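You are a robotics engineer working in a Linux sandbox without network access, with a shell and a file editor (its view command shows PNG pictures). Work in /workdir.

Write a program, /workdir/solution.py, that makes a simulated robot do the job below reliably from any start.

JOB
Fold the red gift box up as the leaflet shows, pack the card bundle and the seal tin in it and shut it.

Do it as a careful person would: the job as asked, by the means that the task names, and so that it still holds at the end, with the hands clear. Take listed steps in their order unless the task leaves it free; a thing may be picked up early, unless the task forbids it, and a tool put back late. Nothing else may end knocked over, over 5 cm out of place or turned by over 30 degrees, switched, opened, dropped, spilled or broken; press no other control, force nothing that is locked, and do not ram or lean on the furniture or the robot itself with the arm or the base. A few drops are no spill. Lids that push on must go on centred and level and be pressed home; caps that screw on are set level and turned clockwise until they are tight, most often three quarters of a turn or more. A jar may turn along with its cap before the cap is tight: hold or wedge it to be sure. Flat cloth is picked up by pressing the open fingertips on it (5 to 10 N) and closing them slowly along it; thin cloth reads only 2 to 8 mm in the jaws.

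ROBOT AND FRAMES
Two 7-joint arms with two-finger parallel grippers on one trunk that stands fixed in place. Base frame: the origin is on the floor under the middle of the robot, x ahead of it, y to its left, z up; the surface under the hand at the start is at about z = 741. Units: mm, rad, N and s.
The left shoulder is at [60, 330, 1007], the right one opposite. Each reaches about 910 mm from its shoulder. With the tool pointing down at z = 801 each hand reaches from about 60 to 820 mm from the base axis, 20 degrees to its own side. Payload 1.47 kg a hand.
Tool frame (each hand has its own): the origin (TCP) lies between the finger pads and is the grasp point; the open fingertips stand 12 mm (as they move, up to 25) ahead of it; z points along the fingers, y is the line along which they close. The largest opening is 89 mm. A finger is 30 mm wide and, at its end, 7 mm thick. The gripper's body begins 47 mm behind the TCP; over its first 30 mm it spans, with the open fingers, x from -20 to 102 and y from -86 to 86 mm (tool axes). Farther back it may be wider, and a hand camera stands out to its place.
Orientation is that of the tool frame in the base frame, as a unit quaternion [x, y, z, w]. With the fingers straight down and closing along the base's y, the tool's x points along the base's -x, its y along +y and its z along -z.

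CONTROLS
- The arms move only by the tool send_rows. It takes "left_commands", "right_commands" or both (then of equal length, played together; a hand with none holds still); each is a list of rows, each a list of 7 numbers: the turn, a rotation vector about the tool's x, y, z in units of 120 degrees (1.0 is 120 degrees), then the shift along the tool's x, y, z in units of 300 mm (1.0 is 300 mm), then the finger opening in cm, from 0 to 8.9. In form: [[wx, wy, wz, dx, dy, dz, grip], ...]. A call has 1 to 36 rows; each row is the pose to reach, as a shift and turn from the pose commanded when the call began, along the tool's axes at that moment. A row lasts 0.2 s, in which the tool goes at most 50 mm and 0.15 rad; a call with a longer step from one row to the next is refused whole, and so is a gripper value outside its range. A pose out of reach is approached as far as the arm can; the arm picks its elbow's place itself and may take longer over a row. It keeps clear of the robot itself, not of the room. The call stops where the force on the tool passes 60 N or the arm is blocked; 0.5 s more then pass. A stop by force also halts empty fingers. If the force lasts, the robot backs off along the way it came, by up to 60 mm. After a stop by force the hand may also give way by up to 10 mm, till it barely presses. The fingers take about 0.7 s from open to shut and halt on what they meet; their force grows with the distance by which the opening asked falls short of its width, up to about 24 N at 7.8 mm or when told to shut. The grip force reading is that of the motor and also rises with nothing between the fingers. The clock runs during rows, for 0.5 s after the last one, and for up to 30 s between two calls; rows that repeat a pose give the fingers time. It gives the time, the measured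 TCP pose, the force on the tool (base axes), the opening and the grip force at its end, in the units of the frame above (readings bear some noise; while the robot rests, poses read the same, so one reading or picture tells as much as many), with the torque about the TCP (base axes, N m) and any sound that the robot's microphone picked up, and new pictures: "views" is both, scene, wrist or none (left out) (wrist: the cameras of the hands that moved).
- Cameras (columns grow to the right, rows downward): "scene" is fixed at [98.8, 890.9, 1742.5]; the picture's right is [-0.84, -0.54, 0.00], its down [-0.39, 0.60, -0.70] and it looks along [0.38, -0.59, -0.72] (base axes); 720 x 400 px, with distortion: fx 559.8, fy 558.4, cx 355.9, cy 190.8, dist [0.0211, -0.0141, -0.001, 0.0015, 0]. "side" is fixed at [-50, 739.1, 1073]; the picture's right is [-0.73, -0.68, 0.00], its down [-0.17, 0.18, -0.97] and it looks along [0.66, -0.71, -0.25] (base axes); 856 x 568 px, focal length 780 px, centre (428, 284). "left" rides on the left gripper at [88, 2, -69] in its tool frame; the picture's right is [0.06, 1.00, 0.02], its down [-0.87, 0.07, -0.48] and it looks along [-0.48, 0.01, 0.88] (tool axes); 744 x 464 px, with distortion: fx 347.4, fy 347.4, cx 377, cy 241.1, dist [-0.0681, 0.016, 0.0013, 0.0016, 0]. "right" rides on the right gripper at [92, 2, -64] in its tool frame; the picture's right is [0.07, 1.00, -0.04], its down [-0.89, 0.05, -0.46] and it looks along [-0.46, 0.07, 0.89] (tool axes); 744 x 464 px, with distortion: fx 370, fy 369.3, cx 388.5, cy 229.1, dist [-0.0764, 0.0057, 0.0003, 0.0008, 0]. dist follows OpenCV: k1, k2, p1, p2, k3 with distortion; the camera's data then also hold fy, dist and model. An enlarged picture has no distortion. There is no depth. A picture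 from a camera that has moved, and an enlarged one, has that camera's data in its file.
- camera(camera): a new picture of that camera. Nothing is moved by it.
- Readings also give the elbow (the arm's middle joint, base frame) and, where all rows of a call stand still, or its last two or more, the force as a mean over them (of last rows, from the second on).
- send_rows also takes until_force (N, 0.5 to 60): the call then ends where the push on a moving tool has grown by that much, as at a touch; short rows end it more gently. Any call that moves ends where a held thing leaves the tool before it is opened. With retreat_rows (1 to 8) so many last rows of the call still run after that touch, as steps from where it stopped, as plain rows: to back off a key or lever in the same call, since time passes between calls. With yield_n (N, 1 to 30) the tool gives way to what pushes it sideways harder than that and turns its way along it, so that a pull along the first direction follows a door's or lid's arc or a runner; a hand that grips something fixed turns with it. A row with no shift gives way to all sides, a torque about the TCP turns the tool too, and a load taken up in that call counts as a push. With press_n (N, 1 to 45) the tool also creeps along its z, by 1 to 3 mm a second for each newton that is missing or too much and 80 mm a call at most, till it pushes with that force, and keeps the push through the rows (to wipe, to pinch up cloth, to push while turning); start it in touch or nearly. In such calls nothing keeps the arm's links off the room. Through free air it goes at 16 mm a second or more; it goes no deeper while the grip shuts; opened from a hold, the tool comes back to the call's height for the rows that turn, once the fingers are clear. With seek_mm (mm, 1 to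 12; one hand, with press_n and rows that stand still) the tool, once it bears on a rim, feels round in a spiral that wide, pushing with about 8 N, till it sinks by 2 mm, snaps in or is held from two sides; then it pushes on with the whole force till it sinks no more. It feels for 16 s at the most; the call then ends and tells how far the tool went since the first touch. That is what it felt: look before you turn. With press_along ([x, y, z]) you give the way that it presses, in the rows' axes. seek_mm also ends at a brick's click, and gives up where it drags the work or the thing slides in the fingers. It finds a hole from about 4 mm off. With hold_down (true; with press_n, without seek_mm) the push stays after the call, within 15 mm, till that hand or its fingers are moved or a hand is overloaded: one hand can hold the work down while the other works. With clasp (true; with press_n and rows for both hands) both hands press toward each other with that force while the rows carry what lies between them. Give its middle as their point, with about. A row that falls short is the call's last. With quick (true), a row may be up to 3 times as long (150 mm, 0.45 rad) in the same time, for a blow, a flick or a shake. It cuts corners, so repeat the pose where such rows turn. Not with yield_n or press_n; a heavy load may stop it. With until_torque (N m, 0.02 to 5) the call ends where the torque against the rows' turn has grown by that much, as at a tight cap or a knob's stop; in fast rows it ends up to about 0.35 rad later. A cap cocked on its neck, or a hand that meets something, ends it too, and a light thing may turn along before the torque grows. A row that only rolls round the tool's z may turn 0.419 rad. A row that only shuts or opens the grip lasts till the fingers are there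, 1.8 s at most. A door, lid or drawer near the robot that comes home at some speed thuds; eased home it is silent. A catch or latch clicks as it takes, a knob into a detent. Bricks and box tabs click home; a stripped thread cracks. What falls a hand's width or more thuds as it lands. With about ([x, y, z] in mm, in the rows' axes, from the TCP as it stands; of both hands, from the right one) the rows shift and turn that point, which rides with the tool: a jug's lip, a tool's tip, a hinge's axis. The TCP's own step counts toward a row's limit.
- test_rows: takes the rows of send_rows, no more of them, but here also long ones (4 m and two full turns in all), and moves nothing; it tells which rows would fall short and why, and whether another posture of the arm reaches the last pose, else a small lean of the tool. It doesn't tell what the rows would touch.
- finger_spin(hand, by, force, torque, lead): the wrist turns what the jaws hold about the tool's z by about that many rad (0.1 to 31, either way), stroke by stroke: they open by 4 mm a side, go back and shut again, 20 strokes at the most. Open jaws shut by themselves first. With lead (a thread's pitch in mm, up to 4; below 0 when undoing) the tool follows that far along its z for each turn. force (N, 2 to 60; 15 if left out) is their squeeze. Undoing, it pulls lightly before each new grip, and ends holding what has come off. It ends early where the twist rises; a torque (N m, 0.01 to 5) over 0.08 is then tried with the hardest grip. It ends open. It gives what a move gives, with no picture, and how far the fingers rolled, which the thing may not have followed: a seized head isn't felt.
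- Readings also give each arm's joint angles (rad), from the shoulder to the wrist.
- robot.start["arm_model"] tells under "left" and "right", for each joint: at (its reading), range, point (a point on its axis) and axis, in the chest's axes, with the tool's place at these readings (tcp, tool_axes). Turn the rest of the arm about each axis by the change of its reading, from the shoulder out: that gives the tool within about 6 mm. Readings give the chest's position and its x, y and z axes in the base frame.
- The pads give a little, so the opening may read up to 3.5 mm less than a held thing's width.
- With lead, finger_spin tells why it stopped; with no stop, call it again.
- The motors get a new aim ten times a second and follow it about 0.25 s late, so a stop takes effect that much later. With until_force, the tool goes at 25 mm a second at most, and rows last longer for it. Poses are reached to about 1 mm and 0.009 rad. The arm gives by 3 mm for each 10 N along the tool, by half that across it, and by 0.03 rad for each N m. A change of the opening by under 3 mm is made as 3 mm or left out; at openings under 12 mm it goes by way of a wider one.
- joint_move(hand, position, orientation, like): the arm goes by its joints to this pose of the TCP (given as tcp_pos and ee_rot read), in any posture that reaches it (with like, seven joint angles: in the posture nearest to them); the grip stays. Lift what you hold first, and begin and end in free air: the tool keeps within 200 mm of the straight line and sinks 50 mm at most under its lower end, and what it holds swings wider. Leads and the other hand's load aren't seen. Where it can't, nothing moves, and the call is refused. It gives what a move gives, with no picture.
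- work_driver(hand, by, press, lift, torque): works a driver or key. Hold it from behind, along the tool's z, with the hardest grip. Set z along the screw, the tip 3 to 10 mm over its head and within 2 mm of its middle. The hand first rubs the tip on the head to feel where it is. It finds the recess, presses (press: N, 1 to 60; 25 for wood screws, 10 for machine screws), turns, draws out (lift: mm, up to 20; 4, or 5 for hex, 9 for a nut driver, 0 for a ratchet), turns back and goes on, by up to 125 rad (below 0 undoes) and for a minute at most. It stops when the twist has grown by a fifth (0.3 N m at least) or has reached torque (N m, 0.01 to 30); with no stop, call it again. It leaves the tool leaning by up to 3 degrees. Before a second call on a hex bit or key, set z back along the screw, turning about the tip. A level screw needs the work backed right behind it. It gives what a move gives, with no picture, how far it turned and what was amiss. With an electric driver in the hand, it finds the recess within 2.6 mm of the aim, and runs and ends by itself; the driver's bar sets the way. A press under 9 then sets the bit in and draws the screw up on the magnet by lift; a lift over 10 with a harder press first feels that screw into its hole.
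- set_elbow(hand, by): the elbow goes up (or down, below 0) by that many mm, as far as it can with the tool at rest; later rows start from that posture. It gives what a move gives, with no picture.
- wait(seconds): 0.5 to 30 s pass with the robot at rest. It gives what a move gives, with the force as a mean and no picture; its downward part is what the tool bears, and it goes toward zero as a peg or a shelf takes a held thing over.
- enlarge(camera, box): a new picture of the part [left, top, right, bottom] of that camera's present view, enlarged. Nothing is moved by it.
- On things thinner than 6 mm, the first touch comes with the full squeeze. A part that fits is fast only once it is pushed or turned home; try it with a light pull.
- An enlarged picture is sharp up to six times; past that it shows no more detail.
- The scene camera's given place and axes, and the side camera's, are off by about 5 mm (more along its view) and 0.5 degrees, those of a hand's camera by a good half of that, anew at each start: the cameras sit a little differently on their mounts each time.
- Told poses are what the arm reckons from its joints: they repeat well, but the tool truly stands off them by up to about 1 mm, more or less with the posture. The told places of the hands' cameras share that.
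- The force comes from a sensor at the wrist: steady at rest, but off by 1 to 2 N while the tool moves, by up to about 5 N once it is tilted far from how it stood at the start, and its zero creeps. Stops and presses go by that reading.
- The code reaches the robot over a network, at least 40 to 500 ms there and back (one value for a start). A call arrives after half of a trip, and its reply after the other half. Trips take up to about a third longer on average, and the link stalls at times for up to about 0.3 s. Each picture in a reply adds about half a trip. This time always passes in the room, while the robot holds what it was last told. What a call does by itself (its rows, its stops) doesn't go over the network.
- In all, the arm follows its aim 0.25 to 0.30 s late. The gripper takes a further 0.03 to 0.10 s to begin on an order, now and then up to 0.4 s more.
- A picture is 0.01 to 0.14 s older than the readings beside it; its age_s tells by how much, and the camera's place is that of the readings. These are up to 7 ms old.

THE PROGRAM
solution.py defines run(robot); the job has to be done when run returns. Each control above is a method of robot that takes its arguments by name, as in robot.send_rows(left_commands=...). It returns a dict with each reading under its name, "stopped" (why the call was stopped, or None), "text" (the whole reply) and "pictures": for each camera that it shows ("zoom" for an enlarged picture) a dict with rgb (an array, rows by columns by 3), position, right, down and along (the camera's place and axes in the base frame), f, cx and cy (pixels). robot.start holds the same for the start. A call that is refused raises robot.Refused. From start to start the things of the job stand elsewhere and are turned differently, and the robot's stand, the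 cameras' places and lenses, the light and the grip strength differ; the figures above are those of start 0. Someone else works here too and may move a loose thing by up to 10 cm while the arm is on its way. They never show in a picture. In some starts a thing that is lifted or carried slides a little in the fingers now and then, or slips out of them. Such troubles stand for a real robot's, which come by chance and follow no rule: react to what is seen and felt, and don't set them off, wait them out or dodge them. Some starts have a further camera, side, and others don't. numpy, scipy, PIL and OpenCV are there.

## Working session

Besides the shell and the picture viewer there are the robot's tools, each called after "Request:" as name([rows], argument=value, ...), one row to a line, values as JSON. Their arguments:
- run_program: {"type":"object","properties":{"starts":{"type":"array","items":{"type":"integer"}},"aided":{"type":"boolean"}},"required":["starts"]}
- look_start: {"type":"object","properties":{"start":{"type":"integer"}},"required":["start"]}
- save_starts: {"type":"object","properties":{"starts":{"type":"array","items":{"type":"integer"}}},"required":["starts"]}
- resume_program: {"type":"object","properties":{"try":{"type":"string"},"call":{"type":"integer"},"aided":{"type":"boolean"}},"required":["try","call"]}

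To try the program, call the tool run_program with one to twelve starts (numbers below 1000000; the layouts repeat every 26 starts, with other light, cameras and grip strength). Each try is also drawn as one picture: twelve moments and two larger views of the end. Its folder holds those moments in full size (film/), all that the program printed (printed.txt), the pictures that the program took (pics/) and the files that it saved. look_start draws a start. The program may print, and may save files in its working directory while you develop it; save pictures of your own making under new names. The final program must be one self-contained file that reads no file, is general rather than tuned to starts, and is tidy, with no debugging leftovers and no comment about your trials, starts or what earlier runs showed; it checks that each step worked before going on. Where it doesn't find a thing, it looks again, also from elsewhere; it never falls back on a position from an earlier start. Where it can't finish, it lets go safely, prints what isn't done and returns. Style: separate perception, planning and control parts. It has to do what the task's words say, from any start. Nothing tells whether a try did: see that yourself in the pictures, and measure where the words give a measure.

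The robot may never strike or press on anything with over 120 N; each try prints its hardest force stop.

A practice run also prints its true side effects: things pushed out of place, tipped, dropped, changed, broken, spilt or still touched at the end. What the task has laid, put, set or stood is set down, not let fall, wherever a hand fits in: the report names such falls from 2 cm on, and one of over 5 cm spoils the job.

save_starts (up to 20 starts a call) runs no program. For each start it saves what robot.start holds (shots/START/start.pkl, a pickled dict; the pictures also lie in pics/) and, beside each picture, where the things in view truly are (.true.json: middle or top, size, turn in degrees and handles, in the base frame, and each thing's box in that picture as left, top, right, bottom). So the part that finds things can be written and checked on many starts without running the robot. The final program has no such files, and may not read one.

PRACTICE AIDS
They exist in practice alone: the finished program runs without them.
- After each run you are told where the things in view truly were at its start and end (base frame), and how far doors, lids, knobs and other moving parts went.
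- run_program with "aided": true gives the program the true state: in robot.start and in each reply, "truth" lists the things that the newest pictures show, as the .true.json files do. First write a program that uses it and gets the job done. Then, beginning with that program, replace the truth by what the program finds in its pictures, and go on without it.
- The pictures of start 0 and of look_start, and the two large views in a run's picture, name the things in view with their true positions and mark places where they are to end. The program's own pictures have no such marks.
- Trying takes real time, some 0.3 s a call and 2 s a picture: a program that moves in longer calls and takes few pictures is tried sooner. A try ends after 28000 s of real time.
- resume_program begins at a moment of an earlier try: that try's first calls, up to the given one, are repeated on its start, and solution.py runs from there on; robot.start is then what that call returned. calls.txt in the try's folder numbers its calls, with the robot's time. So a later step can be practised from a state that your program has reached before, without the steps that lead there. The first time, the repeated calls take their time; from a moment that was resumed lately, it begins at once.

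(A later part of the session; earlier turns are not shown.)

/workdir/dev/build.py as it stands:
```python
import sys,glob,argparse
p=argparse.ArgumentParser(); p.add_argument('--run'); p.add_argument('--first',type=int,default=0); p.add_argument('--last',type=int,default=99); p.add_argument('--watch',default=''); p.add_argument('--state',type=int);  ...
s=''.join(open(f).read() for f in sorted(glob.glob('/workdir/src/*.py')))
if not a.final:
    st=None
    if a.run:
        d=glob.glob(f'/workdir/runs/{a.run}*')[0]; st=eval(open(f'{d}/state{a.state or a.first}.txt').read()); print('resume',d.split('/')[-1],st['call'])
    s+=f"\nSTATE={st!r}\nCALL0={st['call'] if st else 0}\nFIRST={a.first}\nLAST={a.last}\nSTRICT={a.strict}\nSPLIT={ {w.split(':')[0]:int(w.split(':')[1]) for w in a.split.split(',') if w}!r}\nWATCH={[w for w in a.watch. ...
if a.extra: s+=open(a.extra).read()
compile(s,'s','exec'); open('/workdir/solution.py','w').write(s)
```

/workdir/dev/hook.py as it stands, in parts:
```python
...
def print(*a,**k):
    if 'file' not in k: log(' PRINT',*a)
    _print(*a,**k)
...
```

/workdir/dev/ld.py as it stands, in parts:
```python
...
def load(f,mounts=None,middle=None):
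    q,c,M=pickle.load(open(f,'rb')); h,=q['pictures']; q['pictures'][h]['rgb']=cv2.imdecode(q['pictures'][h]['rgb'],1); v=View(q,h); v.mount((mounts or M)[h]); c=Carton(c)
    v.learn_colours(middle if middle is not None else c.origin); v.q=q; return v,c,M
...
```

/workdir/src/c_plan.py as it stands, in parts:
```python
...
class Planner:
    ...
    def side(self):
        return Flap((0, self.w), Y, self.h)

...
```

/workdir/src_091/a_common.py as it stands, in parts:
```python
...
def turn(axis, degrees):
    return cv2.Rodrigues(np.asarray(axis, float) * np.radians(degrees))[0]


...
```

View /workdir/runs/095_start1053/film.png

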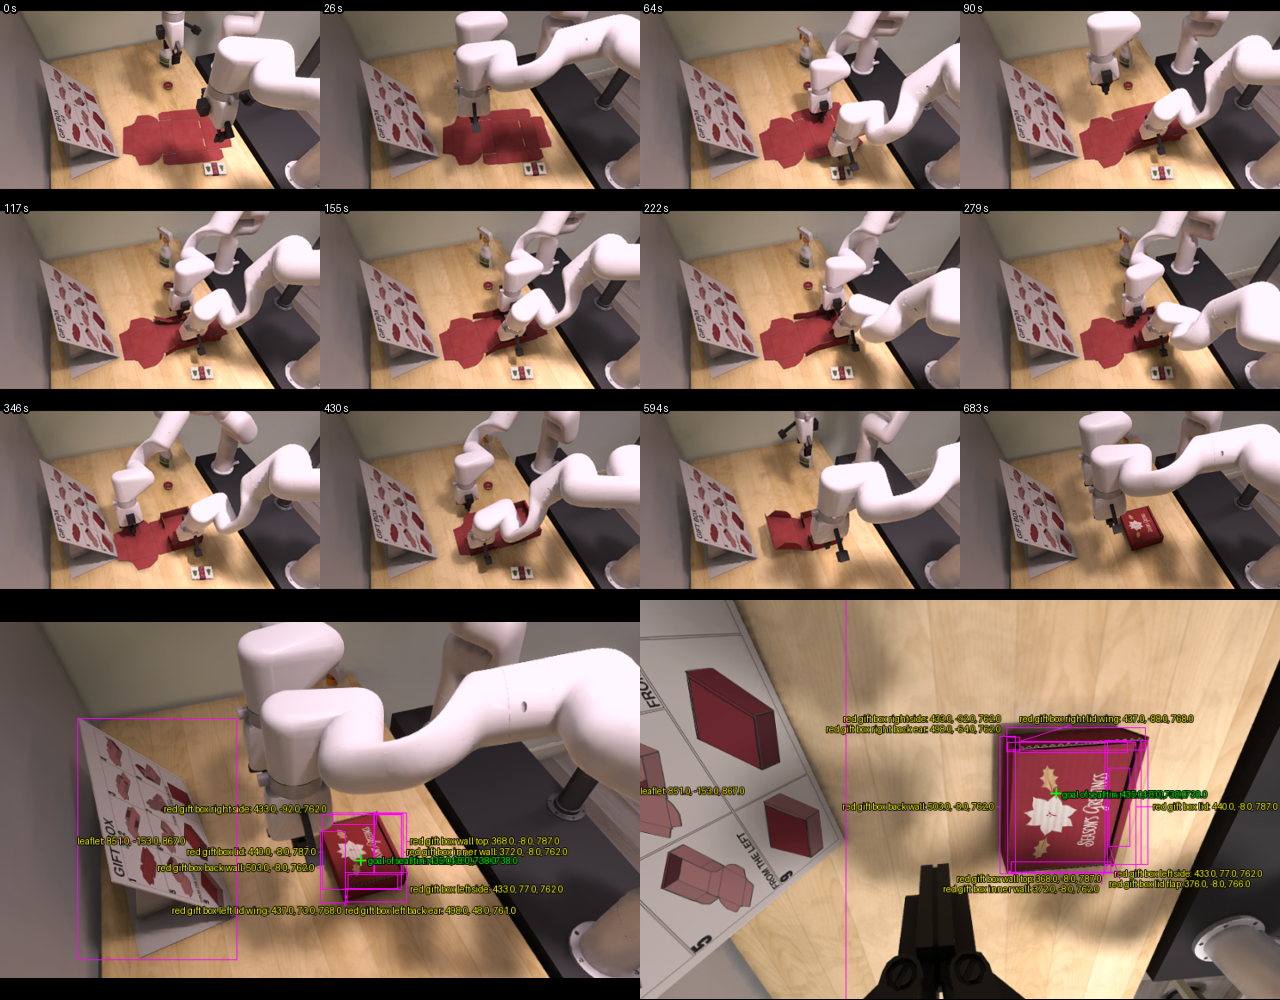

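```bash
cd /workdir && cat src/b_vision.py
```

```text
# ---------------------------------------------------------------------------- perception

def sample(image, pixels, border=0):
    """Bilinear values at pixel places; the first pixel's middle is (0.5, 0.5)."""
    grid = (np.atleast_3d(pixels) if pixels.ndim == 3 else pixels[:, None]).astype(np.float32) - .5
    values = cv2.remap(image, grid, None, cv2.INTER_LINEAR, borderValue=border)
    return values if pixels.ndim == 3 else values[:, 0]


def fill(image, pixels, value):
    cv2.fillPoly(image, [np.int32(np.clip(pixels - .5, -4000, 4000) * 16)], value, shift=4)


class View:
    """A hand camera's picture, with the places that the hands hide and each pixel's redness."""

    def __init__(self, reply, hand):
        self.hand, self.data = hand, reply['pictures'][hand]
        self.told_axes = np.array([self.data[k] for k in ('right', 'down', 'along')], float).T
        self.mount(np.zeros(6))
        self.rgb = cv2.GaussianBlur(np.asarray(self.data['rgb'], np.float32), (0, 0), .7)
        self.redness = np.log((self.rgb[..., 0] + 6) / (self.rgb[..., 1] + 6))
        self.clear = np.ones(self.redness.shape, np.float32)
        for owner in HANDS:
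            self._hide_hand(reply, owner)
        self.table = self.contrast = self.red = None

    def mount(self, error):
        """Corrects the told place by a shift and a turn, both in the camera's axes."""
        self.position = np.asarray(self.data['position'], float) + self.told_axes @ error[:3]
        self.axes = self.told_axes @ turn(error[3:], 1)

    def project(self, points):
        local = (points - self.position) @ self.axes
        depth = np.maximum(local[..., 2], 1)
        x, y = local[..., 0] / depth, local[..., 1] / depth
        k1, k2, p1, p2, k3 = self.data.get('dist', np.zeros(5))
        r = np.minimum(x * x + y * y, 3)
        gain = 1 + r * (k1 + r * (k2 + r * k3)) + np.clip(2 * (p1 * y + p2 * x), -.1, .1)
        return np.stack([self.data['cx'] + self.data['f'] * (x * gain + p2 * r),
                         self.data['cy'] + self.data.get('fy', self.data['f']) * (y * gain + p1 * r)], -1)

    def _hide_hand(self, reply, hand):
        blocks = hand_blocks(reply[f'{hand}_width'])
        axes = Rotation.from_quat(reply[f'{hand}_ee_rot']).as_matrix()
        for block in blocks[:-1] if hand == self.hand else blocks:
            points = np.array(list(product(*np.linspace(*block, 5).T))) @ axes.T + reply[f'{hand}_tcp_pos']
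            points = points[(points - self.position) @ self.axes[:, 2] > 10]
            if len(points) > 2:
                fill(self.clear, cv2.convexHull(np.float32(self.project(points)))[:, 0], 0)

    def from_above(self, middle, reach, pitch):
        """The points of a level square grid, their pixel places, and which of them show."""
        steps = np.arange(-reach, reach + .1, pitch)
        points = middle + steps[None, :, None] * X + steps[:, None, None] * Y
        pixels = self.project(points)
        return points, pixels, sample(self.clear, pixels) > .99

    def learn_colours(self, middle):
        """Splits the pixels into card (+1) and table (-1) by the redness near a point."""
        _, pixels, shown = self.from_above(middle, 260, 4)
        values = sample(self.redness, pixels)[shown] if shown.sum() > 500 else self.redness.ravel()
        table = np.percentile(values, 35)
        limit = table + .2
        for _ in range(5):
            card = np.median(np.append(values[values > limit], limit))
            limit = table + np.clip(.45 * (card - table), .14, .4)
        self.table, self.contrast = table, limit - table
        self.red = np.clip((self.redness - limit) / (.5 * self.contrast), -1, 1) * self.clear

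    def faces(self, carton):
        """For each panel, the corners of the face that is turned to the camera."""
        return [corners + normal * np.sign((self.position - corners[0]) @ normal) * CARD / 2
                for corners, normal in carton.panels().values()]

    def outlines(self, carton):
        faces = self.faces(carton)
        return np.split(self.project(np.vstack(faces)), np.cumsum([len(f) for f in faces])[:-1])

    def silhouette(self, carton):
        mask = np.zeros(self.red.shape, np.uint8)
        for outline in self.outlines(carton):
            fill(mask, outline, 1)
        return mask

    def match_edges(self, carton, reach):
        """Pairs points of the model's silhouette with the picture's nearest edges of red."""
        ends, shares, normals, first = [], [], [], 0
        outlines = self.outlines(carton)
        for outline in outlines:
            sense = np.sign(cv2.contourArea(np.float32(outline), True))
            for i, edge in enumerate(np.roll(outline, -1, 0) - outline):
                length = np.hypot(*edge)
                for along in np.arange(4, min(length, 900) - 3, 5):
                    ends.append((first + i, first + (i + 1) % len(outline)))
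                    shares.append((1 - along / length, along / length))
                    normals.append(sense * np.array([edge[1], -edge[0]]) / length)
            first += len(outline)
        ends, shares, normals = np.array(ends), np.array(shares), np.array(normals)
        places = (np.vstack(outlines)[ends] * shares[..., None]).sum(1)

        def across(image, offsets):
            return sample(image, places[:, None] + normals[:, None] * np.asarray(offsets)[..., None])

        drawn = across(self.silhouette(carton), [-3, 3, 6, 8])
        usable = (drawn[:, 0] > 0) & (drawn[:, 1:].max(1) == 0)
        usable &= across(self.clear, [-reach - 3, 0, reach + 3]).min(1) > .99
        offsets = np.arange(-reach, reach + .1, .5)
        step = across(self.red, offsets - 2.5) - across(self.red, offsets + 2.5)
        slope = across(self.redness, offsets - 1) - across(self.redness, offsets + 1)
        best = np.argmax(step + .3 * slope / self.contrast - .3 * abs(offsets) / reach, 1)
        found = usable & (step[np.arange(len(best)), best] > .7)
        excess = across(self.rgb, offsets[best, None] + np.linspace(-3, 3, 13))
        excess = excess[..., 0] - excess[..., 1] * (excess[:, -1:, 0] + 1) / (excess[:, -1:, 1] + 1)
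        cover = np.clip(excess / np.maximum(excess[:, :1], 1), 0, 1)
        shift = offsets[best] + (cover[:, 1:] + cover[:, :-1]).sum(1) / 4 - 3
        targets = (places * normals).sum(1) + shift
        return Edges(ends[found], shares[found], normals[found], targets[found], usable.sum())

    def misfit(self, corners, normals, edges):
        """Signed pixel distances of the model's silhouette points from their matched edges."""
        facing = np.sign(((self.position - corners) * normals).sum(1))[:, None]
        points = ((corners + normals * facing * CARD / 2)[edges.ends] * edges.shares[..., None]).sum(1)
        return (self.project(points) * edges.normals).sum(1) - edges.targets


Edges = namedtuple('Edges', 'ends shares normals targets expected')


def overlap(carton, views):
    """Red pixels less other pixels within the model's silhouettes."""
    total = 0.0
    for view in views:
        mask = view.silhouette(carton)
        total += cv2.mean(view.red, mask)[0] * cv2.countNonZero(mask)
    return total


def climb(score, start, steps, halvings):
    """Pattern search for the values that give the highest score."""
    best, top = np.array(start, float), score(np.array(start, float))
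    for level in range(halvings + 1):
        moves = np.vstack([np.diag(steps), -np.diag(steps)]) / 2 ** level
        for _ in range(12):
            before = top
            for move in moves:
                value = score(best + move)
                if value > top:
                    best, top = best + move, value
            if top == before:
                break
    return best, top


def fit_area(carton, views, steps, halvings=3):
    """Rough fit of the values named in steps, by the overlap of silhouettes."""
    def changed(values):
        return carton.but(dict(zip(steps, values)))

    return changed(climb(lambda values: overlap(changed(values), views),
                         [carton[k] for k in steps], list(steps.values()), halvings)[0])


def fit_edges(carton, views, spreads, mounts=None, reaches=(10, 5, 3)):
    """Fine fit of the values named in spreads and, if given, of the cameras' mounts (in place).

    Returns the carton and the share of its visible outline that lies on edges in the pictures.
    """
    names = list(spreads)
    prior = np.array([carton[k] for k in names] + [0] * (12 if mounts else 0), float)
    spread = np.array(list(spreads.values()) + [3, 3, 3, .3, .3, .3] * (2 if mounts else 0), float)
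    values = np.concatenate([prior[:len(names)], *(mounts.values() if mounts else [])])

    def adopt(values):
        if mounts:
            mounts.update(zip(mounts, values[len(names):].reshape(2, 6).copy()))
            for view in views:
                view.mount(mounts[view.hand])
        return carton.but(dict(zip(names, values)))

    def misfits(values):
        panels = adopt(values).panels().values()
        corners = np.vstack([c for c, _ in panels])
        normals = np.repeat([n for _, n in panels], [len(c) for c, _ in panels], 0)
        return np.concatenate([v.misfit(corners, normals, e) for v, e in zip(views, matches)])

    def residuals(values):
        errors = misfits(values)
        return np.append(.5 * errors / np.sqrt(1 + (3 * errors / reach) ** 2), (values - prior) / spread)

    for reach in reaches:
        current = adopt(values)
        matches = [view.match_edges(current, reach) for view in views]
        values = least_squares(residuals, values, x_scale=spread, max_nfev=8).x
    share = (abs(misfits(values)) < 2).sum() / max(30, sum(e.expected for e in matches))
    return adopt(values), share


def find_blank(views):
    """Finds the flat blank among the large red patches on the table, or gives None."""
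    middle = np.array([520, 0, ROUGH_TABLE_HEIGHT])
    votes = 0
    for view in views:
        view.learn_colours(middle)
        points, pixels, _ = view.from_above(middle, 420, 3)
        votes = votes + sample(view.red, pixels)
    red = cv2.morphologyEx(np.uint8(votes > 0), cv2.MORPH_OPEN, np.ones((7, 7), np.uint8))
    count, labels, stats, _ = cv2.connectedComponentsWithStats(red)
    if count < 2 or stats[1:, cv2.CC_STAT_AREA].max() * 9 < 30000:
        return None
    patch = points[labels == 1 + np.argmax(stats[1:, cv2.CC_STAT_AREA])]
    guesses = [Carton.blank(*(patch.mean(0) - turn(Z, yaw) @ X * 45), yaw)
               for yaw in range(-180, 180, 15)]
    steps = dict(x=16, y=16, yaw=8, W=12, D=8, H=4)
    spreads = dict(x=30, y=30, z=8, yaw=10, W=15, D=10, H=5)
    fits = [fit_edges(fit_area(guess, views, steps, 2), views, spreads)
            for guess in sorted(guesses, key=lambda g: -overlap(g, views))[:4]]
    carton, share = max(fits, key=lambda fit: fit[1])
    return carton if share > .3 else None


def fit_creases(carton, views, expected):
    """Tries all angles of the creases named; where the pictures don't tell, the expected ones win."""
    def score(angles):
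        return overlap(carton.but(angles), views) - 5 * sum(abs(angles[k] - expected[k]) for k in expected)

    choices = product(*[range(0, 101, 5 * len(expected)) for _ in expected])
    return carton.but(max((dict(zip(expected, angles)) for angles in choices), key=score))


def track(carton, views, expected):
    """Finds the carton again, or gives None. Creases that are not named may have changed a little."""
    creases = [name for name in carton.pattern() if name in expected or carton[name]]
    spreads = dict(x=20, y=20, yaw=8, **{name: 8 for name in creases if name not in ('wall top', 'inner wall')})
    best, best_share = None, .45
    carton = fit_creases(carton, views, expected)
    for shift, yaw in ((12, 0), (64, 0), (64, 35), (64, -35)):
        guess = fit_area(carton.but({'yaw': carton.yaw + yaw}), views,
                         dict(x=shift, y=shift, yaw=shift / 4), 2 if shift < 20 else 4)
        guess, share = fit_edges(fit_creases(guess, views, expected), views, spreads)
        if share > best_share:
            best, best_share = guess, share
        if share > .7:
            break
    return best


Item = namedtuple('Item', 'name top yaw width score')
ITEM_HEIGHT = 17.0
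BUNDLE_ASPECT = 1.8


def item_pattern(name):
    """For unit width: points and normals of the top's edges, and points with weights for their red."""
    if name == 'seal tin':
        ring = np.stack(cos_sin(np.arange(0, 360, 10)), 1)
        return ring * .445, ring, ring[::3] * .3, np.full(12, .025)
    half = BUNDLE_ASPECT / 2
    edges = [(x, y, 0, 1) for x in np.linspace(-.8, .8, 11) for y in (-.5, .5)]
    edges += [(x, y, 1, 0) for x in (-half, -.27, .27, half) for y in np.linspace(-.4, .4, 5)]
    spots = np.array(list(product((-.78, -.42, -.15, -.05, .05, .15, .42, .78), (-.33, 0, .33))))
    return *np.hsplit(np.array(edges), 2), spots, np.where(abs(spots[:, 0]) < .27, .04, -.04)


def find_item(name, view, middle, reach, least=.72):
    """The best match of the tin's round top or the bundle's banded top near a point, or None."""
    points, pixels, shown = view.from_above(middle, reach + 56, 1)
    picture = np.log(sample(view.rgb, pixels) + 25)
    red = np.clip((sample(view.redness, pixels) - view.table) / .3, 0, 1) * shown
    shown = cv2.erode(np.uint8(shown), np.ones((9, 9), np.uint8))
    edge_points, edge_normals, red_points, red_weights = item_pattern(name)

    def edge_field(blur, level):
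        smooth = cv2.GaussianBlur(picture, (0, 0), blur)
        gy, gx = np.gradient(smooth, axis=(0, 1))
        field = np.stack([gx * gx - gy * gy, 2 * gx * gy, gx * gx + gy * gy], 3).mean(2)
        return field * (shown / (field[..., 2] + level ** 2))[..., None]

    def scores(field, places, yaw, width):
        axes = turn(Z, yaw)[:2, :2].T
        nx, ny = (edge_normals @ axes).T
        spots = [places[:, None] + .5 + width * p @ axes for p in (edge_points, red_points)]
        outline = (sample(field, spots[0])[..., :2] * np.stack([nx * nx - ny * ny, 2 * nx * ny], 1)).sum(2)
        return outline.mean(1) - .4 * outline.std(1) + (sample(red, spots[1]) * red_weights).sum(1)

    places = np.array(list(product(range(56, len(shown) - 56, 3), repeat=2)))
    places = places[shown[places[:, 1], places[:, 0]] > 0]
    coarse, fine = edge_field(2, .025), edge_field(.9, .08)
    busy = cv2.blur(coarse[..., 2], (61, 61))
    places = places[busy[places[:, 1], places[:, 0]] > .2][:30000]
    if not len(places):
        return None
    trials = []
    for yaw, width in product([0] if name == 'seal tin' else range(0, 180, 9), (46, 50, 54)):
        values = scores(coarse, places, yaw, width)
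        trials.append((values.max(), *places[values.argmax()], yaw, width))
    score, *start = max(trials)
    (x, y, yaw, width), _ = climb(lambda v: scores(fine, v[None, :2], *v[2:])[0], start, (2, 2, 3, 2), 2)
    return Item(name, points[0, 0] + (x, y, 0), yaw, width, score) if score > least else None
```

```bash
cd /workdir && cat > /tmp/lf.py <<'E'
import sys,glob,pickle,cv2,numpy as np
exec(''.join(open(f).read() for f in sorted(glob.glob('/workdir/src/*.py'))))
L={1059:(818,-208,866,-92),1061:(837,-42,874,-97),1060:(852,14,881,-88),1053:(851,-153,867,-82),1051:(844,-32,866,-83),1064:(865,-155,870,-85),1065:(871,-168,874,-99),1048:(853,44,865,-82),1058:(929,92,871,-87),1047:(912,-162,879,-98)}
import json
out=[]
for s,(x,y,z,yaw) in L.items():
    d=f'runs/095_start{s}'
    R=turn(Z,yaw+90); t=np.radians(25)
    u=R@np.array([0,-1,0.]); v=R@np.array([-np.sin(t),0,-np.cos(t)])
    g=np.array([x,y,z])+np.arange(-210,210,1.)[None,:,None]*u+np.arange(-160,160,1.)[:,None,None]*v
    best=None
    for f in sorted(glob.glob(d+'/pics/*side.png'))[:1] or sorted(glob.glob(d+'/pics/*scene.png'))[:1]:
        c=json.load(open(f[:-4]+'.json')); im=cv2.imread(f)
        q=g-np.array(c['position']); zz=q@np.array(c['along'])
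        px=np.stack([c['cx']+c['f']*(q@np.array(c['right']))/zz,c['cy']+c['f']*(q@np.array(c['down']))/zz],-1)
        best=cv2.remap(im,px.astype(np.float32),None,cv2.INTER_CUBIC)
    if best is None: print(s,'none'); continue
    cv2.putText(best,str(s),(5,20),0,.7,(0,255,0),2); out.append(best)
while len(out)%4: out.append(out[0]*0)
cv2.imwrite('/tmp/leaflets.png',np.vstack([np.hstack(out[i:i+4]) for i in range(0,len(out),4)]))
E
ls runs/095_start1059/pics | head -5; ls runs/095_start1059/pics | grep -v 'left\|right'; cat runs/095_start1059/pics/$(ls runs/095_start1059/pics | grep json | head -1) | head -c 600; python /tmp/lf.py
```

```text
000_left.json
000_left.png
000_right.json
000_right.png
000_scene.json
000_scene.json
000_scene.png
000_side.json
000_side.png
358_side.json
358_side.png
359_zoom.json
359_zoom.png
{"position": [427.5, 88.5, 1045.1], "right": [-0.0008, 0.999, 0.0443], "down": [0.8963, -0.0189, 0.4432], "along": [0.4436, 0.0401, -0.8953], "f": 336.9, "cx": 366.9, "cy": 227.6, "fy": 337.2, "dist": [-0.0472, 0.0091, -0.0009, 0.0011, 0], "model": "radial", "age_s": 0.046}
```

View /tmp/leaflets.png

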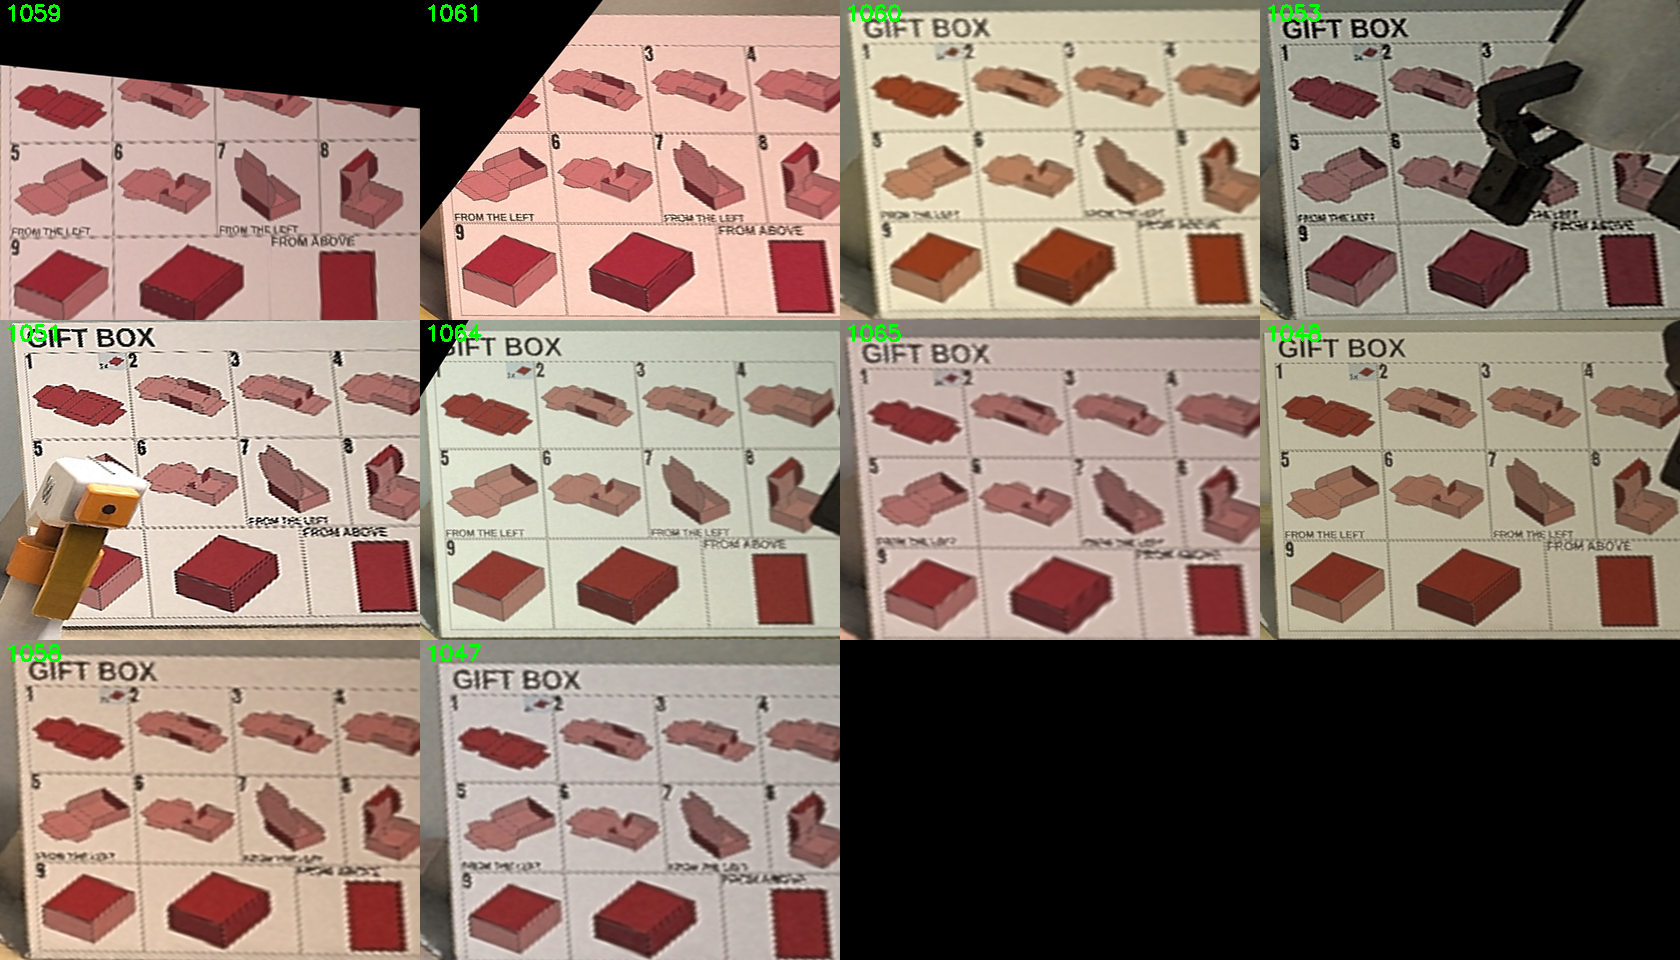

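```bash
cd /workdir && for s in 1059 1061; do sed -n '/^== 14/,/^== 15/p' runs/095_start$s/log.txt | cut -c1-130; done; cp -r src src_095; python dev/build.py --final; cp solution.py dev/solution_096.py; awk 'length>120' solution.py; python -m pyflakes solution.py 2>&1 | head; python - <<'E'
import ast,re
s=open('/workdir/solution.py').read(); t=ast.parse(s)
names=[n.name for n in ast.walk(t) if isinstance(n,(ast.FunctionDef,ast.ClassDef))]+[x.id for n in t.body if isinstance(n,ast.Assign) for tt in n.targets for x in ast.walk(tt) if isinstance(x,ast.Name)]
print([n for n in names if len(re.findall(r'\b'+n+r'\b',s))<2])
E
```

```text
== 14 the lid flap call 218 t 520.8 real 677
  . 219 fold_tuck+4 r[270.  -74.1 225.7] F[-0.2  0.2  0.1] w0
  . 220 hold+3 l[155.5 -10.4  76.7] F[-0.7  0.6 -0.1] w0
  . 222 hold+5 l[153.8  -9.2  14.4] F[-0.5 -0.1  0.4] w0
  > 223 hold+6 l[154.9 -10.2   6.1] F[ 1.7 -0.6 31.5] w0
  . 224 prise+11 r[314.3 -38.2  29.7] F[ 0.1 -0.3  0.1] w0
  > 225 prise+12 r[314.3 -39.1   6.2] F[ 0.1  0.1 -0.1] w0
  . 226 prise+16 r[314.7 -38.8   3.7] F[-0.2  0.2  0.1] w0
  > 227 prise+17 r[306.6 -38.4   0.1] F[16.1 -0.4  2.3] w0
  > 228 prise+22 r[279.4 -39.4  27.7] F[ 4.6 -0.7  2.3] w0
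  > 229 prise+24 r[309.3 -38.   27. ] F[ 0.  -0.2 -0.3] w0
  > 230 fold_flap+5 r[253.6 -38.4  34.7] F[ 3.6  0.  -0.6] w0
  > 232 fold_flap+5 r[311.6 -38.3  48.1] F[ 0.1 -0.1 -0.3] w0
  . 233 survey+4 l[250.1  74.  226.2] F[ 1.  -0.4 -0. ] w0 r[250.4 -74.1 225.7] F[ 0.2 -0.3 -0.7] w0
 S 235 share 0.96 box[345.7 -44.2  -0.7] bw(8) lf(59)
== 15 the back wall call 235 t 564.4 real 732
== 14 the lid flap call 206 t 453.0 real 614
  . 207 fold_tuck+4 r[269.9 -74.3 224.2] F[ 0.2 -0.1  0. ] w0
  . 208 hold+3 l[145.8 -10.   76.2] F[-0.5  0.3 -0.3] w0
  . 210 hold+5 l[145.8 -10.   13.9] F[-0.2 -0.2 -0.1] w0
  > 211 hold+6 l[145.5 -10.1   6.3] F[ 1.1 -2.4 31.4] w0
  . 212 prise+11 r[300.5 -38.2  30.5] F[-0.3  0.   0.4] w0
  > 213 prise+12 r[300.8 -37.2   6.1] F[0.2 0.  0.1] w0
  . 214 prise+16 r[301.6 -36.8   4.6] F[-0.1  0.3  0.1] w0
  > 215 prise+17 r[290.9 -38.2   0. ] F[10.9 -1.2  4.6] w0
  > 216 prise+22 r[266.6 -39.3  21.5] F[3.7 0.2 0.9] w0
  > 217 prise+24 r[296.1 -38.5  24.1] F[ 0.  -0.2 -0.2] w0
  > 218 fold_flap+5 r[245.5 -38.4  28.7] F[ 4.  -0.1 -1.2] w0
  > 220 fold_flap+5 r[299.7 -38.5  44. ] F[ 0.3  0.  -0.1] w0
  . 221 survey+4 l[250.4  74.2 226.4] F[ 0.6 -0.2  0.3] w0 r[249.8 -74.2 224.3] F[-0.1 -0.1  0. ] w0
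 S 223 share 0.91 box[354.6 -41.5  -1.3] lf(59)
== 15 the back wall call 223 t 492.1 real 667
python3.13: No module named pyflakes
['run']
```

Request:
run_program(starts=[1303,1314,1315,1316,1322,1304,1309,1310,1312,1317,1323,1302])

```text
start 1303: the program ran to its end; ended at 662 s after 300 calls; force stops 0; side effects: none; picture: runs/096_start1303/film.png
truly, at the start (base frame, mm): red gift box middle [579.0, 41.0, 735.0], turned -118.0 degrees; card bundle middle [646.0, 281.0, 741.0], turned 129.0 degrees; red gift box inside top [581.0, 40.0, 736.0], turned -118.0 degrees; seal tin middle [594.0, -235.0, 742.0], turned -80.0 degrees; red gift box right side middle [530.0, -51.0, 735.0], turned to -0.0 degrees (shut 90.0, open 0.0); red gift box right front ear middle [450.0, -8.0, 735.0], turned to -0.0 degrees (shut 90.0, open 0.0); red gift box right back ear middle [609.0, -94.0, 735.0], turned to 0.0 degrees (shut 90.0, open 0.0); red gift box front wall middle [499.0, 84.0, 735.0], turned to -0.0 degrees (shut 90.0, open 0.0); red gift box wall top middle [474.0, 97.0, 735.0], turned to -0.0 degrees (shut 90.0, open 0.0); red gift box inner wall middle [450.0, 111.0, 735.0], turned to -0.0 degrees (shut 90.0, open 0.0); red gift box right lid wing middle [692.0, -126.0, 735.0], turned to 0.0 degrees (shut 90.0, open 0.0); red gift box back wall middle [659.0, -2.0, 735.0], turned to -0.0 degrees (shut 90.0, open 0.0); red gift box left front ear middle [549.0, 175.0, 735.0], turned to -0.0 degrees (shut 90.0, open 0.0); red gift box lid middle [734.0, -43.0, 735.0], turned to -0.0 degrees (shut 90.0, open 0.0); red gift box left side middle [628.0, 132.0, 735.0], turned to -0.0 degrees (shut 90.0, open 0.0); red gift box left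 back ear middle [708.0, 89.0, 735.0], turned to 0.0 degrees (shut 90.0, open 0.0)
truly, at the end (base frame, mm): red gift box middle [472.0, 0.0, 735.0], turned -91.0 degrees; card bundle middle [475.0, 34.0, 744.0], turned 180.0 degrees; red gift box inside top [473.0, 0.0, 736.0], turned -91.0 degrees; seal tin middle [475.0, -33.0, 745.0], turned -156.0 degrees; red gift box right back ear middle [533.0, -51.0, 760.0], turned to 89.4 degrees (shut 90.0, open 0.0); red gift box left back ear middle [534.0, 50.0, 760.0], turned to 89.4 degrees (shut 90.0, open 0.0); red gift box back wall middle [538.0, -1.0, 760.0], turned to 87.5 degrees (shut 90.0, open 0.0); red gift box lid middle [479.0, 0.0, 785.0], turned to 92.6 degrees (shut 90.0, open 0.0); red gift box right lid wing middle [475.0, -75.0, 766.0], turned to 89.2 degrees (shut 90.0, open 0.0); red gift box left lid wing middle [477.0, 74.0, 766.0], turned to 90.2 degrees (shut 90.0, open 0.0); red gift box right side middle [471.0, -79.0, 760.0], turned to 89.8 degrees (shut 90.0, open 0.0); red gift box left side middle [472.0, 79.0, 760.0], turned to 89.8 degrees (shut 90.0, open 0.0); red gift box wall top middle [409.0, 0.0, 785.0], turned to 93.5 degrees (shut 90.0, open 0.0); red gift box lid flap middle [418.0, 0.0, 764.0], turned to 87.0 degrees (shut 90.0, open 0.0); red gift box right front ear middle [409.0, -50.0, 760.0], turned to 89.6 degrees (shut 90.0, open 0.0); red gift box left front ear middle [410.0, 51.0, 760.0], turned to 89.6 degrees (shut 90.0, open 0.0)
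truly, parts that move: red gift box right side turns from 90 (shut) to 0 (open) degrees: -0 at the start, -0 to 143.9 on the way, 89.8 at the end; red gift box right front ear turns from 90 (shut) to 0 (open) degrees: -0 at the start, -21.8 to 154.2 on the way, 89.6 at the end; red gift box right back ear turns from 90 (shut) to 0 (open) degrees: 0 at the start, -21.7 to 159.2 on the way, 89.4 at the end; red gift box front wall turns from 90 (shut) to 0 (open) degrees: -0 at the start, -0 to 91.8 on the way, 89.5 at the end; red gift box wall top turns from 90 (shut) to 0 (open) degrees: -0 at the start, -0 to 95 on the way, 93.5 at the end; red gift box inner wall turns from 90 (shut) to 0 (open) degrees: -0 at the start, -0 to 120.5 on the way, 85.6 at the end; red gift box right lid wing turns from 90 (shut) to 0 (open) degrees: 0 at the start, 0 to 153.1 on the way, 89.2 at the end; red gift box back wall turns from 90 (shut) to 0 (open) degrees: -0 at the start, -0.8 to 90.5 on the way, 87.5 at the end
The box is folded, packed and shut.

start 1314: the program ran to its end; ended at 635 s after 296 calls; force stops 0; side effects: none; picture: runs/096_start1314/film.png
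truly, at the start (base frame, mm): red gift box middle [560.0, -3.0, 747.0], turned -108.0 degrees; card bundle middle [610.0, 241.0, 754.0], turned 165.0 degrees; red gift box inside top [561.0, -3.0, 748.0], turned -108.0 degrees; seal tin middle [547.0, -254.0, 754.0], turned -93.0 degrees; red gift box right side middle [523.0, -112.0, 747.0], turned to -0.0 degrees (shut 90.0, open 0.0); red gift box right front ear middle [435.0, -83.0, 747.0], turned to -0.0 degrees (shut 90.0, open 0.0); red gift box right back ear middle [608.0, -140.0, 747.0], turned to 0.0 degrees (shut 90.0, open 0.0); red gift box left front ear middle [508.0, 136.0, 747.0], turned to -0.0 degrees (shut 90.0, open 0.0); red gift box inner wall middle [419.0, 44.0, 747.0], turned to -0.0 degrees (shut 90.0, open 0.0); red gift box right lid wing middle [696.0, -158.0, 747.0], turned to 0.0 degrees (shut 90.0, open 0.0); red gift box wall top middle [446.0, 35.0, 747.0], turned to -0.0 degrees (shut 90.0, open 0.0); red gift box front wall middle [474.0, 26.0, 747.0], turned to -0.0 degrees (shut 90.0, open 0.0); red gift box back wall middle [645.0, -31.0, 747.0], turned to -0.0 degrees (shut 90.0, open 0.0); red gift box left side middle [596.0, 107.0, 747.0], turned to -0.0 degrees (shut 90.0, open 0.0); red gift box lid middle [726.0, -58.0, 747.0], turned to -0.0 degrees (shut 90.0, open 0.0); red gift box left back ear middle [681.0, 79.0, 747.0], turned to 0.0 degrees (shut 90.0, open 0.0)
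truly, at the end (base frame, mm): red gift box middle [448.0, 2.0, 747.0], turned -90.0 degrees; card bundle middle [453.0, 45.0, 757.0], turned 179.0 degrees; red gift box inside top [450.0, 2.0, 748.0], turned -90.0 degrees; seal tin middle [454.0, -33.0, 757.0], turned -169.0 degrees; red gift box right back ear middle [509.0, -59.0, 772.0], turned to 89.5 degrees (shut 90.0, open 0.0); red gift box left back ear middle [510.0, 63.0, 773.0], turned to 89.5 degrees (shut 90.0, open 0.0); red gift box back wall middle [514.0, 2.0, 773.0], turned to 87.6 degrees (shut 90.0, open 0.0); red gift box lid middle [456.0, 2.0, 797.0], turned to 93.2 degrees (shut 90.0, open 0.0); red gift box right lid wing middle [452.0, -83.0, 778.0], turned to 90.8 degrees (shut 90.0, open 0.0); red gift box left lid wing middle [454.0, 87.0, 778.0], turned to 91.0 degrees (shut 90.0, open 0.0); red gift box right side middle [448.0, -87.0, 773.0], turned to 90.8 degrees (shut 90.0, open 0.0); red gift box left side middle [449.0, 92.0, 773.0], turned to 90.1 degrees (shut 90.0, open 0.0); red gift box wall top middle [387.0, 3.0, 798.0], turned to 94.6 degrees (shut 90.0, open 0.0); red gift box right front ear middle [387.0, -55.0, 772.0], turned to 89.6 degrees (shut 90.0, open 0.0); red gift box lid flap middle [395.0, 3.0, 775.0], turned to 86.5 degrees (shut 90.0, open 0.0); red gift box left front ear middle [388.0, 61.0, 772.0], turned to 89.6 degrees (shut 90.0, open 0.0)
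truly, parts that move: red gift box right side turns from 90 (shut) to 0 (open) degrees: -0 at the start, -0 to 144.2 on the way, 90.8 at the end; red gift box right front ear turns from 90 (shut) to 0 (open) degrees: -0 at the start, -22.6 to 160.4 on the way, 89.6 at the end; red gift box right back ear turns from 90 (shut) to 0 (open) degrees: 0 at the start, -22.6 to 158.9 on the way, 89.5 at the end; red gift box left front ear turns from 90 (shut) to 0 (open) degrees: -0 at the start, -26.9 to 160.4 on the way, 89.6 at the end; red gift box inner wall turns from 90 (shut) to 0 (open) degrees: -0 at the start, -0.1 to 108.7 on the way, 84.6 at the end; red gift box right lid wing turns from 90 (shut) to 0 (open) degrees: 0 at the start, 0 to 156.6 on the way, 90.8 at the end; red gift box wall top turns from 90 (shut) to 0 (open) degrees: -0 at the start, -0 to 98.6 on the way, 94.6 at the end; red gift box front wall turns from 90 (shut) to 0 (open) degrees: -0 at the start, -0 to 90.7 on the way, 89.5 at the end
The box is folded, packed and shut.

start 1315: the program ran to its end; ended at 687 s after 298 calls; force stops 0; side effects: none; picture: runs/096_start1315/film.png
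truly, at the start (base frame, mm): red gift box middle [570.0, 34.0, 751.0], turned -80.0 degrees; card bundle middle [569.0, 225.0, 757.0], turned -53.0 degrees; red gift box inside top [572.0, 34.0, 752.0], turned -80.0 degrees; seal tin middle [624.0, -302.0, 757.0], turned -64.0 degrees; red gift box left front ear middle [459.0, 120.0, 751.0], turned to -0.0 degrees (shut 90.0, open 0.0); red gift box left side middle [552.0, 137.0, 751.0], turned to 0.0 degrees (shut 90.0, open 0.0); red gift box right front ear middle [496.0, -86.0, 751.0], turned to -0.0 degrees (shut 90.0, open 0.0); red gift box wall top middle [455.0, 13.0, 751.0], turned to -0.0 degrees (shut 90.0, open 0.0); red gift box front wall middle [480.0, 18.0, 751.0], turned to -0.0 degrees (shut 90.0, open 0.0); red gift box inner wall middle [429.0, 9.0, 751.0], turned to 0.0 degrees (shut 90.0, open 0.0); red gift box left back ear middle [641.0, 152.0, 751.0], turned to 0.0 degrees (shut 90.0, open 0.0); red gift box right side middle [588.0, -69.0, 751.0], turned to 0.0 degrees (shut 90.0, open 0.0); red gift box back wall middle [659.0, 50.0, 751.0], turned to -0.0 degrees (shut 90.0, open 0.0); red gift box left lid wing middle [730.0, 158.0, 751.0], turned to 0.0 degrees (shut 90.0, open 0.0); red gift box right back ear middle [677.0, -53.0, 751.0], turned to 0.0 degrees (shut 90.0, open 0.0); red gift box lid middle [744.0, 65.0, 751.0], turned to 0.0 degrees (shut 90.0, open 0.0)
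truly, at the end (base frame, mm): red gift box middle [476.0, -2.0, 751.0], turned -90.0 degrees; card bundle middle [476.0, 33.0, 760.0], turned 0.0 degrees; red gift box inside top [478.0, -2.0, 752.0], turned -90.0 degrees; seal tin middle [479.0, -34.0, 760.0], turned -139.0 degrees; red gift box left back ear middle [541.0, 54.0, 774.0], turned to 89.4 degrees (shut 90.0, open 0.0); red gift box right back ear middle [540.0, -58.0, 774.0], turned to 89.4 degrees (shut 90.0, open 0.0); red gift box back wall middle [545.0, -2.0, 774.0], turned to 87.3 degrees (shut 90.0, open 0.0); red gift box lid middle [483.0, -2.0, 795.0], turned to 93.8 degrees (shut 90.0, open 0.0); red gift box left lid wing middle [481.0, 76.0, 778.0], turned to 89.2 degrees (shut 90.0, open 0.0); red gift box right lid wing middle [480.0, -79.0, 778.0], turned to 88.5 degrees (shut 90.0, open 0.0); red gift box left side middle [476.0, 80.0, 774.0], turned to 89.8 degrees (shut 90.0, open 0.0); red gift box right side middle [476.0, -83.0, 774.0], turned to 89.8 degrees (shut 90.0, open 0.0); red gift box wall top middle [411.0, -1.0, 796.0], turned to 94.3 degrees (shut 90.0, open 0.0); red gift box left front ear middle [411.0, 51.0, 774.0], turned to 89.6 degrees (shut 90.0, open 0.0); red gift box lid flap middle [419.0, -1.0, 776.0], turned to 85.8 degrees (shut 90.0, open 0.0); red gift box right front ear middle [411.0, -54.0, 774.0], turned to 89.6 degrees (shut 90.0, open 0.0)
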